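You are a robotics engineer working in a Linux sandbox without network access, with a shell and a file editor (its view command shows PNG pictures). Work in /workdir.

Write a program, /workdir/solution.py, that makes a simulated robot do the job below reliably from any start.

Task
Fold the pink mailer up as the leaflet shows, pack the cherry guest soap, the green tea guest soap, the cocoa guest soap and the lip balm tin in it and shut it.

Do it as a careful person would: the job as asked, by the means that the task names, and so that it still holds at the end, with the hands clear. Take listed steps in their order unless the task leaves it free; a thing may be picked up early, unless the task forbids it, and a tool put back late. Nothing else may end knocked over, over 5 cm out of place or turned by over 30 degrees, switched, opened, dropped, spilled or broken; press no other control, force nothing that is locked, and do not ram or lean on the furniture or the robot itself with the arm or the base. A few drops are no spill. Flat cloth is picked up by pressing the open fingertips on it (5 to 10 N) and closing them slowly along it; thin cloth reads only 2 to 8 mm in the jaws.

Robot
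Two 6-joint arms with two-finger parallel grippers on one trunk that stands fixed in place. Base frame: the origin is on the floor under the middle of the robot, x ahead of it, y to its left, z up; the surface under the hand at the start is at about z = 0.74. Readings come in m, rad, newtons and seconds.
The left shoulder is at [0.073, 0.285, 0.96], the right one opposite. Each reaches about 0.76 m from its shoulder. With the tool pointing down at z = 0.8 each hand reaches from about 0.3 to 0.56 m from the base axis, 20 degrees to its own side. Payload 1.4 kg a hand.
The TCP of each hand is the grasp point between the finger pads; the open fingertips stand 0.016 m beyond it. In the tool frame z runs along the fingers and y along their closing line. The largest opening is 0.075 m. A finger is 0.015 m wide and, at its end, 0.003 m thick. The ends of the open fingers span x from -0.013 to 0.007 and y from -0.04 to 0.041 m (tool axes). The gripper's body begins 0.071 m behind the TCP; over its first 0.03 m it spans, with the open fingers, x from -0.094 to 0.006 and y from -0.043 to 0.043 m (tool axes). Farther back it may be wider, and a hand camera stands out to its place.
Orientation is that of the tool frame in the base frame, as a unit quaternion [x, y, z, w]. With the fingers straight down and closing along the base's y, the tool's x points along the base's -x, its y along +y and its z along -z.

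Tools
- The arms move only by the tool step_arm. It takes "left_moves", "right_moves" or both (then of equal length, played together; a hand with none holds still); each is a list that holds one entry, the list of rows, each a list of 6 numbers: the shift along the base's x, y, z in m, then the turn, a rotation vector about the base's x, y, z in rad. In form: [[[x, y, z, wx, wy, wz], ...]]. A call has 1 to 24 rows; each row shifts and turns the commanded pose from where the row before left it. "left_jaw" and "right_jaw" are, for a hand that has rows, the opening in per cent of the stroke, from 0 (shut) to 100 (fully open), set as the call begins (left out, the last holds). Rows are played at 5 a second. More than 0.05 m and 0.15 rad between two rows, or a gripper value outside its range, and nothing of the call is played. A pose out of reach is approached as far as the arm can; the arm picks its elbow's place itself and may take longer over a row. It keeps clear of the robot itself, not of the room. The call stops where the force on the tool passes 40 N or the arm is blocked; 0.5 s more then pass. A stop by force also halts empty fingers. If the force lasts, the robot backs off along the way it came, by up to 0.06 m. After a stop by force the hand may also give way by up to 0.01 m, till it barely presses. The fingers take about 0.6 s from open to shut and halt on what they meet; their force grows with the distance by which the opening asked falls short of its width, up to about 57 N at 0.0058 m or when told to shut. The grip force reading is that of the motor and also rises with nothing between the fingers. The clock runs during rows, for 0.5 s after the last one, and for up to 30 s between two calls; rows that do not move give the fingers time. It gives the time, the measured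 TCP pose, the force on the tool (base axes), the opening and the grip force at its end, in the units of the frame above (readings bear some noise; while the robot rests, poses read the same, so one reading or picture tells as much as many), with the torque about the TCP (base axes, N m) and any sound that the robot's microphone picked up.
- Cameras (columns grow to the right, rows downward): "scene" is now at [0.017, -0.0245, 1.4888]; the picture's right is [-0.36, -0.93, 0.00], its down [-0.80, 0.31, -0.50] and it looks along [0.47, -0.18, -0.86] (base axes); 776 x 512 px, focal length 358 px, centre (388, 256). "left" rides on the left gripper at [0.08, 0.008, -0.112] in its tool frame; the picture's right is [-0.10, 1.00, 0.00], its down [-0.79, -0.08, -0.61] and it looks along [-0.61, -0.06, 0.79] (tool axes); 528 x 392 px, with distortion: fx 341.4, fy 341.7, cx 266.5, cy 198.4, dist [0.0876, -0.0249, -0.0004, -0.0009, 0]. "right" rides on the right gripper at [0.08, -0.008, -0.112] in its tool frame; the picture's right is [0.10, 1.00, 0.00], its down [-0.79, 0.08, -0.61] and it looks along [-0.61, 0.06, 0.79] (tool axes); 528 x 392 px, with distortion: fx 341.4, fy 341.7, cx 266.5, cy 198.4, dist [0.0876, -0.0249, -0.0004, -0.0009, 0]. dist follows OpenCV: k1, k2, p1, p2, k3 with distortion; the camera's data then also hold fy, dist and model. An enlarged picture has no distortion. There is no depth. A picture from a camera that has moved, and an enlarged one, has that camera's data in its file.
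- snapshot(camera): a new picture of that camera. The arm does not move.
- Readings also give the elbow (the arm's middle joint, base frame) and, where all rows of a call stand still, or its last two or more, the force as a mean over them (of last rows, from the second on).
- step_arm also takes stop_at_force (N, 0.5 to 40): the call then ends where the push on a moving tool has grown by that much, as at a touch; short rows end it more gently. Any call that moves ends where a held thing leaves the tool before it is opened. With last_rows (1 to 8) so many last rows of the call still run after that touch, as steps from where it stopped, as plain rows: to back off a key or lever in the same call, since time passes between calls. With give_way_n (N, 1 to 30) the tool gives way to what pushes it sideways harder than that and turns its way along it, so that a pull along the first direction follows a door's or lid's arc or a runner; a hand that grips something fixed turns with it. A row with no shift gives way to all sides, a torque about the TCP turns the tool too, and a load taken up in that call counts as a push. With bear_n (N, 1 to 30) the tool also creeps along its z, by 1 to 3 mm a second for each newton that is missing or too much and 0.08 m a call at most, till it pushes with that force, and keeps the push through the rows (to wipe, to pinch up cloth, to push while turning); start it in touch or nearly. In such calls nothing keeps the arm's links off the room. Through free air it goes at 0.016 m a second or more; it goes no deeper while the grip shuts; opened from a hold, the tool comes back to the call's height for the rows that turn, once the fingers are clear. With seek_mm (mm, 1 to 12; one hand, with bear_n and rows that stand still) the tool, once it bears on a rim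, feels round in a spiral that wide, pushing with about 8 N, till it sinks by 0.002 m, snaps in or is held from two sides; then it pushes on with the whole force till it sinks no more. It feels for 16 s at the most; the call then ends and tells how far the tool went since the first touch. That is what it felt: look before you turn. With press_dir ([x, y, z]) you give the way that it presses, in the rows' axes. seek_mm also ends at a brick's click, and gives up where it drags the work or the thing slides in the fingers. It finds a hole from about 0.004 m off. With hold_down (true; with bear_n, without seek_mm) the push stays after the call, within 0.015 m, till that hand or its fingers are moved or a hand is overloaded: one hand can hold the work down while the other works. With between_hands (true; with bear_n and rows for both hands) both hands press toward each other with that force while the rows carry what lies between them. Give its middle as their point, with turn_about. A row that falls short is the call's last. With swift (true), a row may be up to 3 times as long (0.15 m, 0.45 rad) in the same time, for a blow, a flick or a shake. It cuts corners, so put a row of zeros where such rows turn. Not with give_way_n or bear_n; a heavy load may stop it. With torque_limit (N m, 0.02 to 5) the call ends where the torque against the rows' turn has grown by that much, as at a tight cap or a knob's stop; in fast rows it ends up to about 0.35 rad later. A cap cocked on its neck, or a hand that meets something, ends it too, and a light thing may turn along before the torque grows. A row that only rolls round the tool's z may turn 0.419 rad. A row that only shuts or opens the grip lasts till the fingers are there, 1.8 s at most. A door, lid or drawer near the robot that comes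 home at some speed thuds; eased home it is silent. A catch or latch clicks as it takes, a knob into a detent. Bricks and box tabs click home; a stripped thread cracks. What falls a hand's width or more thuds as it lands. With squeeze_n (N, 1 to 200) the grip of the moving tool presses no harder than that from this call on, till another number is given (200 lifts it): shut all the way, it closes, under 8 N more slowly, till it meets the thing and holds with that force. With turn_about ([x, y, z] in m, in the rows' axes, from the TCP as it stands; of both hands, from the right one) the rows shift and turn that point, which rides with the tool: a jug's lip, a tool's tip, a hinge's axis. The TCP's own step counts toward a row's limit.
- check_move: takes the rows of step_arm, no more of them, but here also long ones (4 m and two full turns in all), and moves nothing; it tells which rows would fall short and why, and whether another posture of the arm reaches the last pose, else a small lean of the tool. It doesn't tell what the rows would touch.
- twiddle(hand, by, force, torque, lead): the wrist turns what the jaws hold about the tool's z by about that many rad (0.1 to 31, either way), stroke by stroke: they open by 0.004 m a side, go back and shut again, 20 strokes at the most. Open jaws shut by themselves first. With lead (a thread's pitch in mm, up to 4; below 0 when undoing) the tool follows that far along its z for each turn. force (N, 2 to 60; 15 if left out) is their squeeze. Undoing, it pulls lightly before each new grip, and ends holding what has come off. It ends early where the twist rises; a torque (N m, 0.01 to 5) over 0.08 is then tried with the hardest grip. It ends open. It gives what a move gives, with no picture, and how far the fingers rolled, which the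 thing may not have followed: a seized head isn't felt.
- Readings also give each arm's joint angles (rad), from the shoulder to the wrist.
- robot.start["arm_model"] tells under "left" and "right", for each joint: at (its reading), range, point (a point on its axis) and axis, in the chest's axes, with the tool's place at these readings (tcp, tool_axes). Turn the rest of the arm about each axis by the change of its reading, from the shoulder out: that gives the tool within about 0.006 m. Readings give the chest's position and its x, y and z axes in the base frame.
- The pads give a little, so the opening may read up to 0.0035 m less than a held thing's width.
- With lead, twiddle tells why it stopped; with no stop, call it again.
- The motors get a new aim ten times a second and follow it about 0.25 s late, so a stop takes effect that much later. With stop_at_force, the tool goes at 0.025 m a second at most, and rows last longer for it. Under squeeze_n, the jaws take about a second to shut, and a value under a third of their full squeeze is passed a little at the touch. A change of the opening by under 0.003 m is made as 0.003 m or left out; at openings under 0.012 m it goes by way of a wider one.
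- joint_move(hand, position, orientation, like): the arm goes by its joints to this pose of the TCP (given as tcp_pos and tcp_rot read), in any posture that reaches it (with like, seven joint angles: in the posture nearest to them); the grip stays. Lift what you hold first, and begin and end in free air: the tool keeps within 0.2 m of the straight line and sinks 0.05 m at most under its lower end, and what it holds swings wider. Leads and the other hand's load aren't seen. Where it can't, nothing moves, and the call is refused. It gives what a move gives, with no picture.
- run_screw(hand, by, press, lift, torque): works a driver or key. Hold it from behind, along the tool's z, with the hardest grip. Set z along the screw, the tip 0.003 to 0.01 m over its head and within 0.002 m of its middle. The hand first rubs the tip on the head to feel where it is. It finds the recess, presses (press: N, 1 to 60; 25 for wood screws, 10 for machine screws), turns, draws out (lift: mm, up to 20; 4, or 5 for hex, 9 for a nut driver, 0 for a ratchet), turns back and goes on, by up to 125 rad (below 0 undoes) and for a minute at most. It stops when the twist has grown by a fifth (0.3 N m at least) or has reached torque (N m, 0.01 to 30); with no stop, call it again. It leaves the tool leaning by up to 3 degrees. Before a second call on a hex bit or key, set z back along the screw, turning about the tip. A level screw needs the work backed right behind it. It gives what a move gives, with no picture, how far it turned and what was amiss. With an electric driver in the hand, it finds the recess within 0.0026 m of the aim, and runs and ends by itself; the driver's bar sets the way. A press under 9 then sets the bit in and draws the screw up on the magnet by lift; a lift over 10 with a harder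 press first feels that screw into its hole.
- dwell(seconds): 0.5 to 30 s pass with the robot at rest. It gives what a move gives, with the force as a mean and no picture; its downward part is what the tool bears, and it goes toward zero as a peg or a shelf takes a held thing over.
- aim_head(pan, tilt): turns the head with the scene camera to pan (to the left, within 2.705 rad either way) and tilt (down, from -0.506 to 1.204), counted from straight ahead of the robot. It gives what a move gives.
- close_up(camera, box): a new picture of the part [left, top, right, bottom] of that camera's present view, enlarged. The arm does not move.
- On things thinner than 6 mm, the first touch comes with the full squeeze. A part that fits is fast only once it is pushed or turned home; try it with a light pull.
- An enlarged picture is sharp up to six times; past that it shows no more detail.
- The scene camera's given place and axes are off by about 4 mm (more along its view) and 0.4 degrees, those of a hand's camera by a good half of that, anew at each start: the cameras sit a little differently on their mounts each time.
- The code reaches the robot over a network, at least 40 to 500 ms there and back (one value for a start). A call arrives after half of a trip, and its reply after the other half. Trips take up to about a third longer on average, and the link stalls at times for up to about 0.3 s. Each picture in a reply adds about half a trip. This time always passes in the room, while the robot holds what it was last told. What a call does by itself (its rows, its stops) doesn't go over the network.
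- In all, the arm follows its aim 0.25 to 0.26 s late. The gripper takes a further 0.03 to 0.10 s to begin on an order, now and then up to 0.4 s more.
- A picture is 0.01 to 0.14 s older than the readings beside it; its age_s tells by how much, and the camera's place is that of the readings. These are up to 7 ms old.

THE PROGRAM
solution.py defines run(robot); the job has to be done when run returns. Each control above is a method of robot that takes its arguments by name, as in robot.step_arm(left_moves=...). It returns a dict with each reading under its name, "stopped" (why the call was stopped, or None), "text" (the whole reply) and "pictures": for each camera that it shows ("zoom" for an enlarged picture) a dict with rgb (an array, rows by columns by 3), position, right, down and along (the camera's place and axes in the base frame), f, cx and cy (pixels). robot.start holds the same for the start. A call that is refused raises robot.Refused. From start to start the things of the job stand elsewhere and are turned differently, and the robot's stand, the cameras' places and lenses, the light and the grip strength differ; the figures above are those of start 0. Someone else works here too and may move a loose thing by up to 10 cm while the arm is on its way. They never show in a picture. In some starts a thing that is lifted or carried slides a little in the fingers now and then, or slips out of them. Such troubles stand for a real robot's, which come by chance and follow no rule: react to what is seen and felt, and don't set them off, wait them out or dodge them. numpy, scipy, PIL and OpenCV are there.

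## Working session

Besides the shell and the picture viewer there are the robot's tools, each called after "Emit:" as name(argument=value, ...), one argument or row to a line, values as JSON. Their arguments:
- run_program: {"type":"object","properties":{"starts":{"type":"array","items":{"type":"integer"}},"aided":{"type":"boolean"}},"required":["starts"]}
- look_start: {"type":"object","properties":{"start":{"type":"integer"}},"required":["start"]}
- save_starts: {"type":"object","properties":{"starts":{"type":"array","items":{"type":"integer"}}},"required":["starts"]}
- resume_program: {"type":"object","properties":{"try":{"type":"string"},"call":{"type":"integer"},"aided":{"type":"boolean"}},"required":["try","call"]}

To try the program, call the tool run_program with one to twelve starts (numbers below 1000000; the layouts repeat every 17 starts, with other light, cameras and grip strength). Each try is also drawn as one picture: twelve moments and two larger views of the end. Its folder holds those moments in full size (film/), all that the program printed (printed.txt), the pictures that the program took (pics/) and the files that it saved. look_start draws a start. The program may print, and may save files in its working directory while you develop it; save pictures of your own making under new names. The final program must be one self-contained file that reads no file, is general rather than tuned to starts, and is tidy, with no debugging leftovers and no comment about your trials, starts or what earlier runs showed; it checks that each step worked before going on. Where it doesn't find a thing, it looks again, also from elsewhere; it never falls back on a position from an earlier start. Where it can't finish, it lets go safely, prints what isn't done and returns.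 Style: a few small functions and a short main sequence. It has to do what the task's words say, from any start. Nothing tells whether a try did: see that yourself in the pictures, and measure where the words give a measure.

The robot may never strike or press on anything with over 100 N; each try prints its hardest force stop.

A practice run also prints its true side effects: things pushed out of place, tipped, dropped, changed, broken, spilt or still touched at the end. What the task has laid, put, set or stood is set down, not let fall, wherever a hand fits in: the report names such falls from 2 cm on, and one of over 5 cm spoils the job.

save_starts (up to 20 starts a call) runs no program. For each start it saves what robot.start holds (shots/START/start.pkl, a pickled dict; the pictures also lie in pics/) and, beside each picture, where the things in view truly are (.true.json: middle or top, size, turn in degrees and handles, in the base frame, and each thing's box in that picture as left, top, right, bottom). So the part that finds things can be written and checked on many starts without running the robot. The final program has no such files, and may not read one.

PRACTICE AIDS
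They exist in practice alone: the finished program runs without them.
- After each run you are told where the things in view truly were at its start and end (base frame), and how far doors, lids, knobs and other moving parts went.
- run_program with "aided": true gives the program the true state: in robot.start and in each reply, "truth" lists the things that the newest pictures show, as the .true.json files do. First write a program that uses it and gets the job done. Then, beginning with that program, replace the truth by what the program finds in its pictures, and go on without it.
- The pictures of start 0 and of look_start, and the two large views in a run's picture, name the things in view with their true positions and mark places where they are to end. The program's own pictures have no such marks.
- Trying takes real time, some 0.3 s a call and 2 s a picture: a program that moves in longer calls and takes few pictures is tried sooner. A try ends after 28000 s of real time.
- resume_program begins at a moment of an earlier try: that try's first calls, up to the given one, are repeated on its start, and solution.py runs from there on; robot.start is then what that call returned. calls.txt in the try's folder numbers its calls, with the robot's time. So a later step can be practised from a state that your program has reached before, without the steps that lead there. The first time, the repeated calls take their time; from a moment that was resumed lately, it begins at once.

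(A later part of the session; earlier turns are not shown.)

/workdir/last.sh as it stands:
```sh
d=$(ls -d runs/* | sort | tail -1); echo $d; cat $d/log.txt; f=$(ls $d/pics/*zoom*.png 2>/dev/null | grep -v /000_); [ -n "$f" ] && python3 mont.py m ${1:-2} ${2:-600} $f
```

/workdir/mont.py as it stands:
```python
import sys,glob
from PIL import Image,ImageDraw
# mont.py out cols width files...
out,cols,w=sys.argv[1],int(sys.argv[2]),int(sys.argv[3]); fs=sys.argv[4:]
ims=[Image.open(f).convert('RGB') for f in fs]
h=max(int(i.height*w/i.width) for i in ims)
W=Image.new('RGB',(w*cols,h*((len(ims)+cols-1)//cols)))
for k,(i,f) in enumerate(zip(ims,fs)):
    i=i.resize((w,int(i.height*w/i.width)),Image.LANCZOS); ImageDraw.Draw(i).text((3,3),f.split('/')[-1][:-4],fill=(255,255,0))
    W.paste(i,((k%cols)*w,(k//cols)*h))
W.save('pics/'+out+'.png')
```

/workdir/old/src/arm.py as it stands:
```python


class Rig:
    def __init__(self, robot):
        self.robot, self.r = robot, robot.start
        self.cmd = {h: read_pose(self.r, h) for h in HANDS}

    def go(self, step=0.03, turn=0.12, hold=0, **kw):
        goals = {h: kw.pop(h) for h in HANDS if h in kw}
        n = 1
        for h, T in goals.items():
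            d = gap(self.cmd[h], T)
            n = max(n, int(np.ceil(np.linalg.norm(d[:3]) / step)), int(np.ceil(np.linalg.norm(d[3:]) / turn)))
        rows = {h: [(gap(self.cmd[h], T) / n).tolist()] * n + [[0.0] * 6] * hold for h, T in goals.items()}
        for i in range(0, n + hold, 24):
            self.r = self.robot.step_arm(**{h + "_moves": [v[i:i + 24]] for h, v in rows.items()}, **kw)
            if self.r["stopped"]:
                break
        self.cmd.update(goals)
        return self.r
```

```bash
cd /workdir; sh last.sh 2 500 | cut -c1-170 | grep -v '^[23][0-9][0-9]  [lr]\[.*w[0-9./]* *$' | grep -v '^       lean'
```

```text
runs/110_start14
283  l[-67.   36.2  47.1] P[-0.1 -0.   0.2] w2.4/59  M([0.398, -0.044, 0.742], -91.0, 0)
284  l[-67.   36.2  47.1] P[-0.1 -0.1  0. ] w30.4/0  M([0.398, -0.043, 0.741], -91.0, 0)
285 let go l[-71.6  54.2  89.8] P[-0.5  0.7  3.2] w30.4/0 
286 snap  
   grip left T [283.   0.] ang -130 flip -1 cost 0.0 [ 43.1 256.6 223.8  29.3  99. ]
289 grip l[ 65.2  -0.1 227.2] P[ 1.  -1.7 -2. ] w1.9/60 T=7 LID=-0.1 M([0.402, -0.043, 0.741], -91.0, 0)
290 strut l[ 64.    0.6 224.3] P[  1.3  -2.3 -11.2] w1.9/59  M([0.402, -0.043, 0.742], -91.0, 0)
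   sweep right cost 1.8 0.4s 
291  r[  83.8 -165.   143.3] P[0.8 1.1 0.2] 
292  r[  89.5 -138.8  129.7] P[ 0.1  1.3 -0.2] 
293 wing r[  48.  -130.4  122.5] P[-3.2  0.1  1.1] T=5.9 rw=29 LID=0.4 B=89.8 F=89.1 M([0.402, -0.043, 0.741], -91.0, 0)
294 wing r[  30.9 -113.6  123.3] P[-1.4  2.6 -0.1] rw=64.1
295 wing r[ 23.6 -85.6 126. ] P[ 0.7  2.7 -0.9] rw=104.7 M([0.402, -0.043, 0.742], -91.0, 0)
296 wing r[ 35.2 -66.6 130.5] P[ 2.5  3.3 -0.8] rw=134.7
297 off r[  18.5 -146.   148.1] P[-0.4 -1.1  1.2] rw=67.4
298 snap  
299  l[ 57.7  -0.5 227.2] P[ 0.1  0.1 -0.6] w1.9/59 T=5.4 M([0.402, -0.043, 0.741], -91.0, 0)
300  l[ 57.5  -0.4 227. ] P[ 0.3 -0.2 -0.8] w44.5/0 T=1
301 let go l[ 53.2  37.4 246.5] P[-0.7  1.6  3. ] w44.5/0 
303 snap  
   grip right T [283.   0.] ang 160 flip 1 cost 4.0 [  6.   51.1 148.5  50.2  99. ]
307 grip r[ 60.   -1.6 227.9] P[ 0.4  0.5 -2.2] w1.9/59 T=6.6 LID=1.3 M([0.404, -0.043, 0.741], -92.0, 0)
308 strut r[ 59.6  -2.1 226.8] P[  0.6   0.8 -11.2] w1.9/59 
   sweep left cost 1.7 0.4s 
309  l[ 76.6 167.3 145.7] P[-0.2 -0.6  0.5]  M([0.404, -0.043, 0.742], -92.0, 0)
310  l[ 84.  134.7 135.4] P[-0.5  0.2 -0.5] 
311 wing l[ 46.8 130.4 122.2] P[-2.7 -0.6 -0.2] lw=27.3 M([0.404, -0.043, 0.741], -92.0, 0)
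312 wing l[ 26.  113.3 123.7] P[-0.9 -3.3 -1. ] lw=65.2
313 wing l[ 19.   86.  121.4] P[ 0.7 -3.1 -1. ] lw=102.2 M([0.404, -0.043, 0.742], -92.0, 0)
314 wing l[ 31.9  68.4 127.8] P[ 1.6 -2.9 -0.5] lw=134.7
315 off l[ 13.4 149.2 138. ] P[-1.1  1.9  0.9] lw=67.6
316 snap  
317 look  
   pick left (0, 30, 25) 0.3 [42.1 62.2 92.1 11.3 99. ]
318  l[-21.9 100.6 102.7] P[ 2.5 -2.3 -4.2] 
319  l[-26.3 101.6  72.1] P[ 2.4 -2.2 -4.5] 
320  l[-27.  101.8  68.9] P[ 1.2 -1.  -2.1] 
321  l[-26.9 101.7  69.3] P[0.1 0.1 0. ] 
322  l[-28.5 103.   65.1] P[ 1.7 -1.8 -6.3]  M([0.404, -0.043, 0.741], -92.0, 0)
323 press l[-31.3 104.4  62.7] P[ -0.2   0.2 -12.1] 
324 tuck r[ 46.6   0.6 220. ] P[ 1.2  0.4 -1.1] w2.1/58 T=41.7 LID=-0.2 B=88 M([0.404, -0.043, 0.743], -92.0, 1)
325 tuck r[ 44.2   1.4 208.5] P[-1.7 -0.5  1.1] w2.1/59 T=69 lo=90.1 LID=-3.7 B=87.5 M([0.404, -0.043, 0.744], -92.0, 1)
326 tuck r[ 41.8   0.8 194.6] P[-2.8 -1.1  0.7] w1.9/59 T=93.2 lo=89.6 LID=-5 M([0.404, -0.043, 0.744], -92.0, 2)
327 look  
328  r[ 39.1   0.7 193.2] P[-2.6 -0.5 -0.9] w35.2/1 T=71.1 LID=-1.1 B=87.9 M([0.404, -0.043, 0.741], -92.0, 0)
329 over r[ 41.1  -1.3 174.4] P[ 3.8  1.  -3.6] w35.4/1 T=91.8 LID=-2.4
330 over r[ 54.4  -0.4 170.5] P[ 3.9  1.3 -4. ] w35.4/2 T=100.8 LID=-7.9 B=87.5
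331 over r[ 67.2  -0.  167.4] P[ 3.8  1.4 -4.3] w35.5/2 T=106.8 LID=-11.5 B=86
332 look  
333 off r[ -5.7 -14.9 200.1] P[-6.5 -1.9  0.4] w34.9/0 T=56 LID=1.3 B=89.7
334 look  
```

```bash
cd /workdir && wc -l dev.py src/*.py && cat solution.py
```

```text
  453 dev.py
   55 src/a_math.py
  122 src/b_arm.py
   54 src/c_card.py
  113 src/e_rig.py
  797 total
exec(open('/workdir/dev.py').read())
def run(robot):
    g=Dev(robot,14,('109_start14',282)); sync(g)
    drop(g,'left'); g.snap(); sync(g)
    hold_tuck(g,'left'); sync(g); wing(g,'right'); drop(g,'left',45,50); park(g,'left'); g.snap(); sync(g)
    sts=[{'T':t,'LID':l} for t,l in ((8,0),(40,0),(65,0),(88,0))]
    G=hold_tuck(g,'right',sts); sync(g); wing(g,'left'); g.look((0,0,130),200)
    hold_strip(g,'left'); o='right'; arm=g.arms[o]
    for st in sts[1:]: g.go(o,*carry(g,o,'T',G,[st]),tag='tuck')
    g.look((0,0,130),200)
    T=part(g,'T',sts[-1])@G; W=g.M[:3,:3]
    g.go(o,arm.solve(pose(W@[-5,0,-16])@T),jaw=35)
    for d in ((0,0,-30),(12,0,-42),(24,0,-48)): g.go(o,arm.leaning(arm.solve(pose(W@d)@T),W@[2,0,-2]),tag='over',step=12)
    g.look((0,0,130),200)
    g.go(o,arm.solve(pose(W@[0,0,-10])@T),arm.solve(pose(W@[0,0,5])@T@pose([0,0,-55])),tag='off'); g.look((0,0,130),200)
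```

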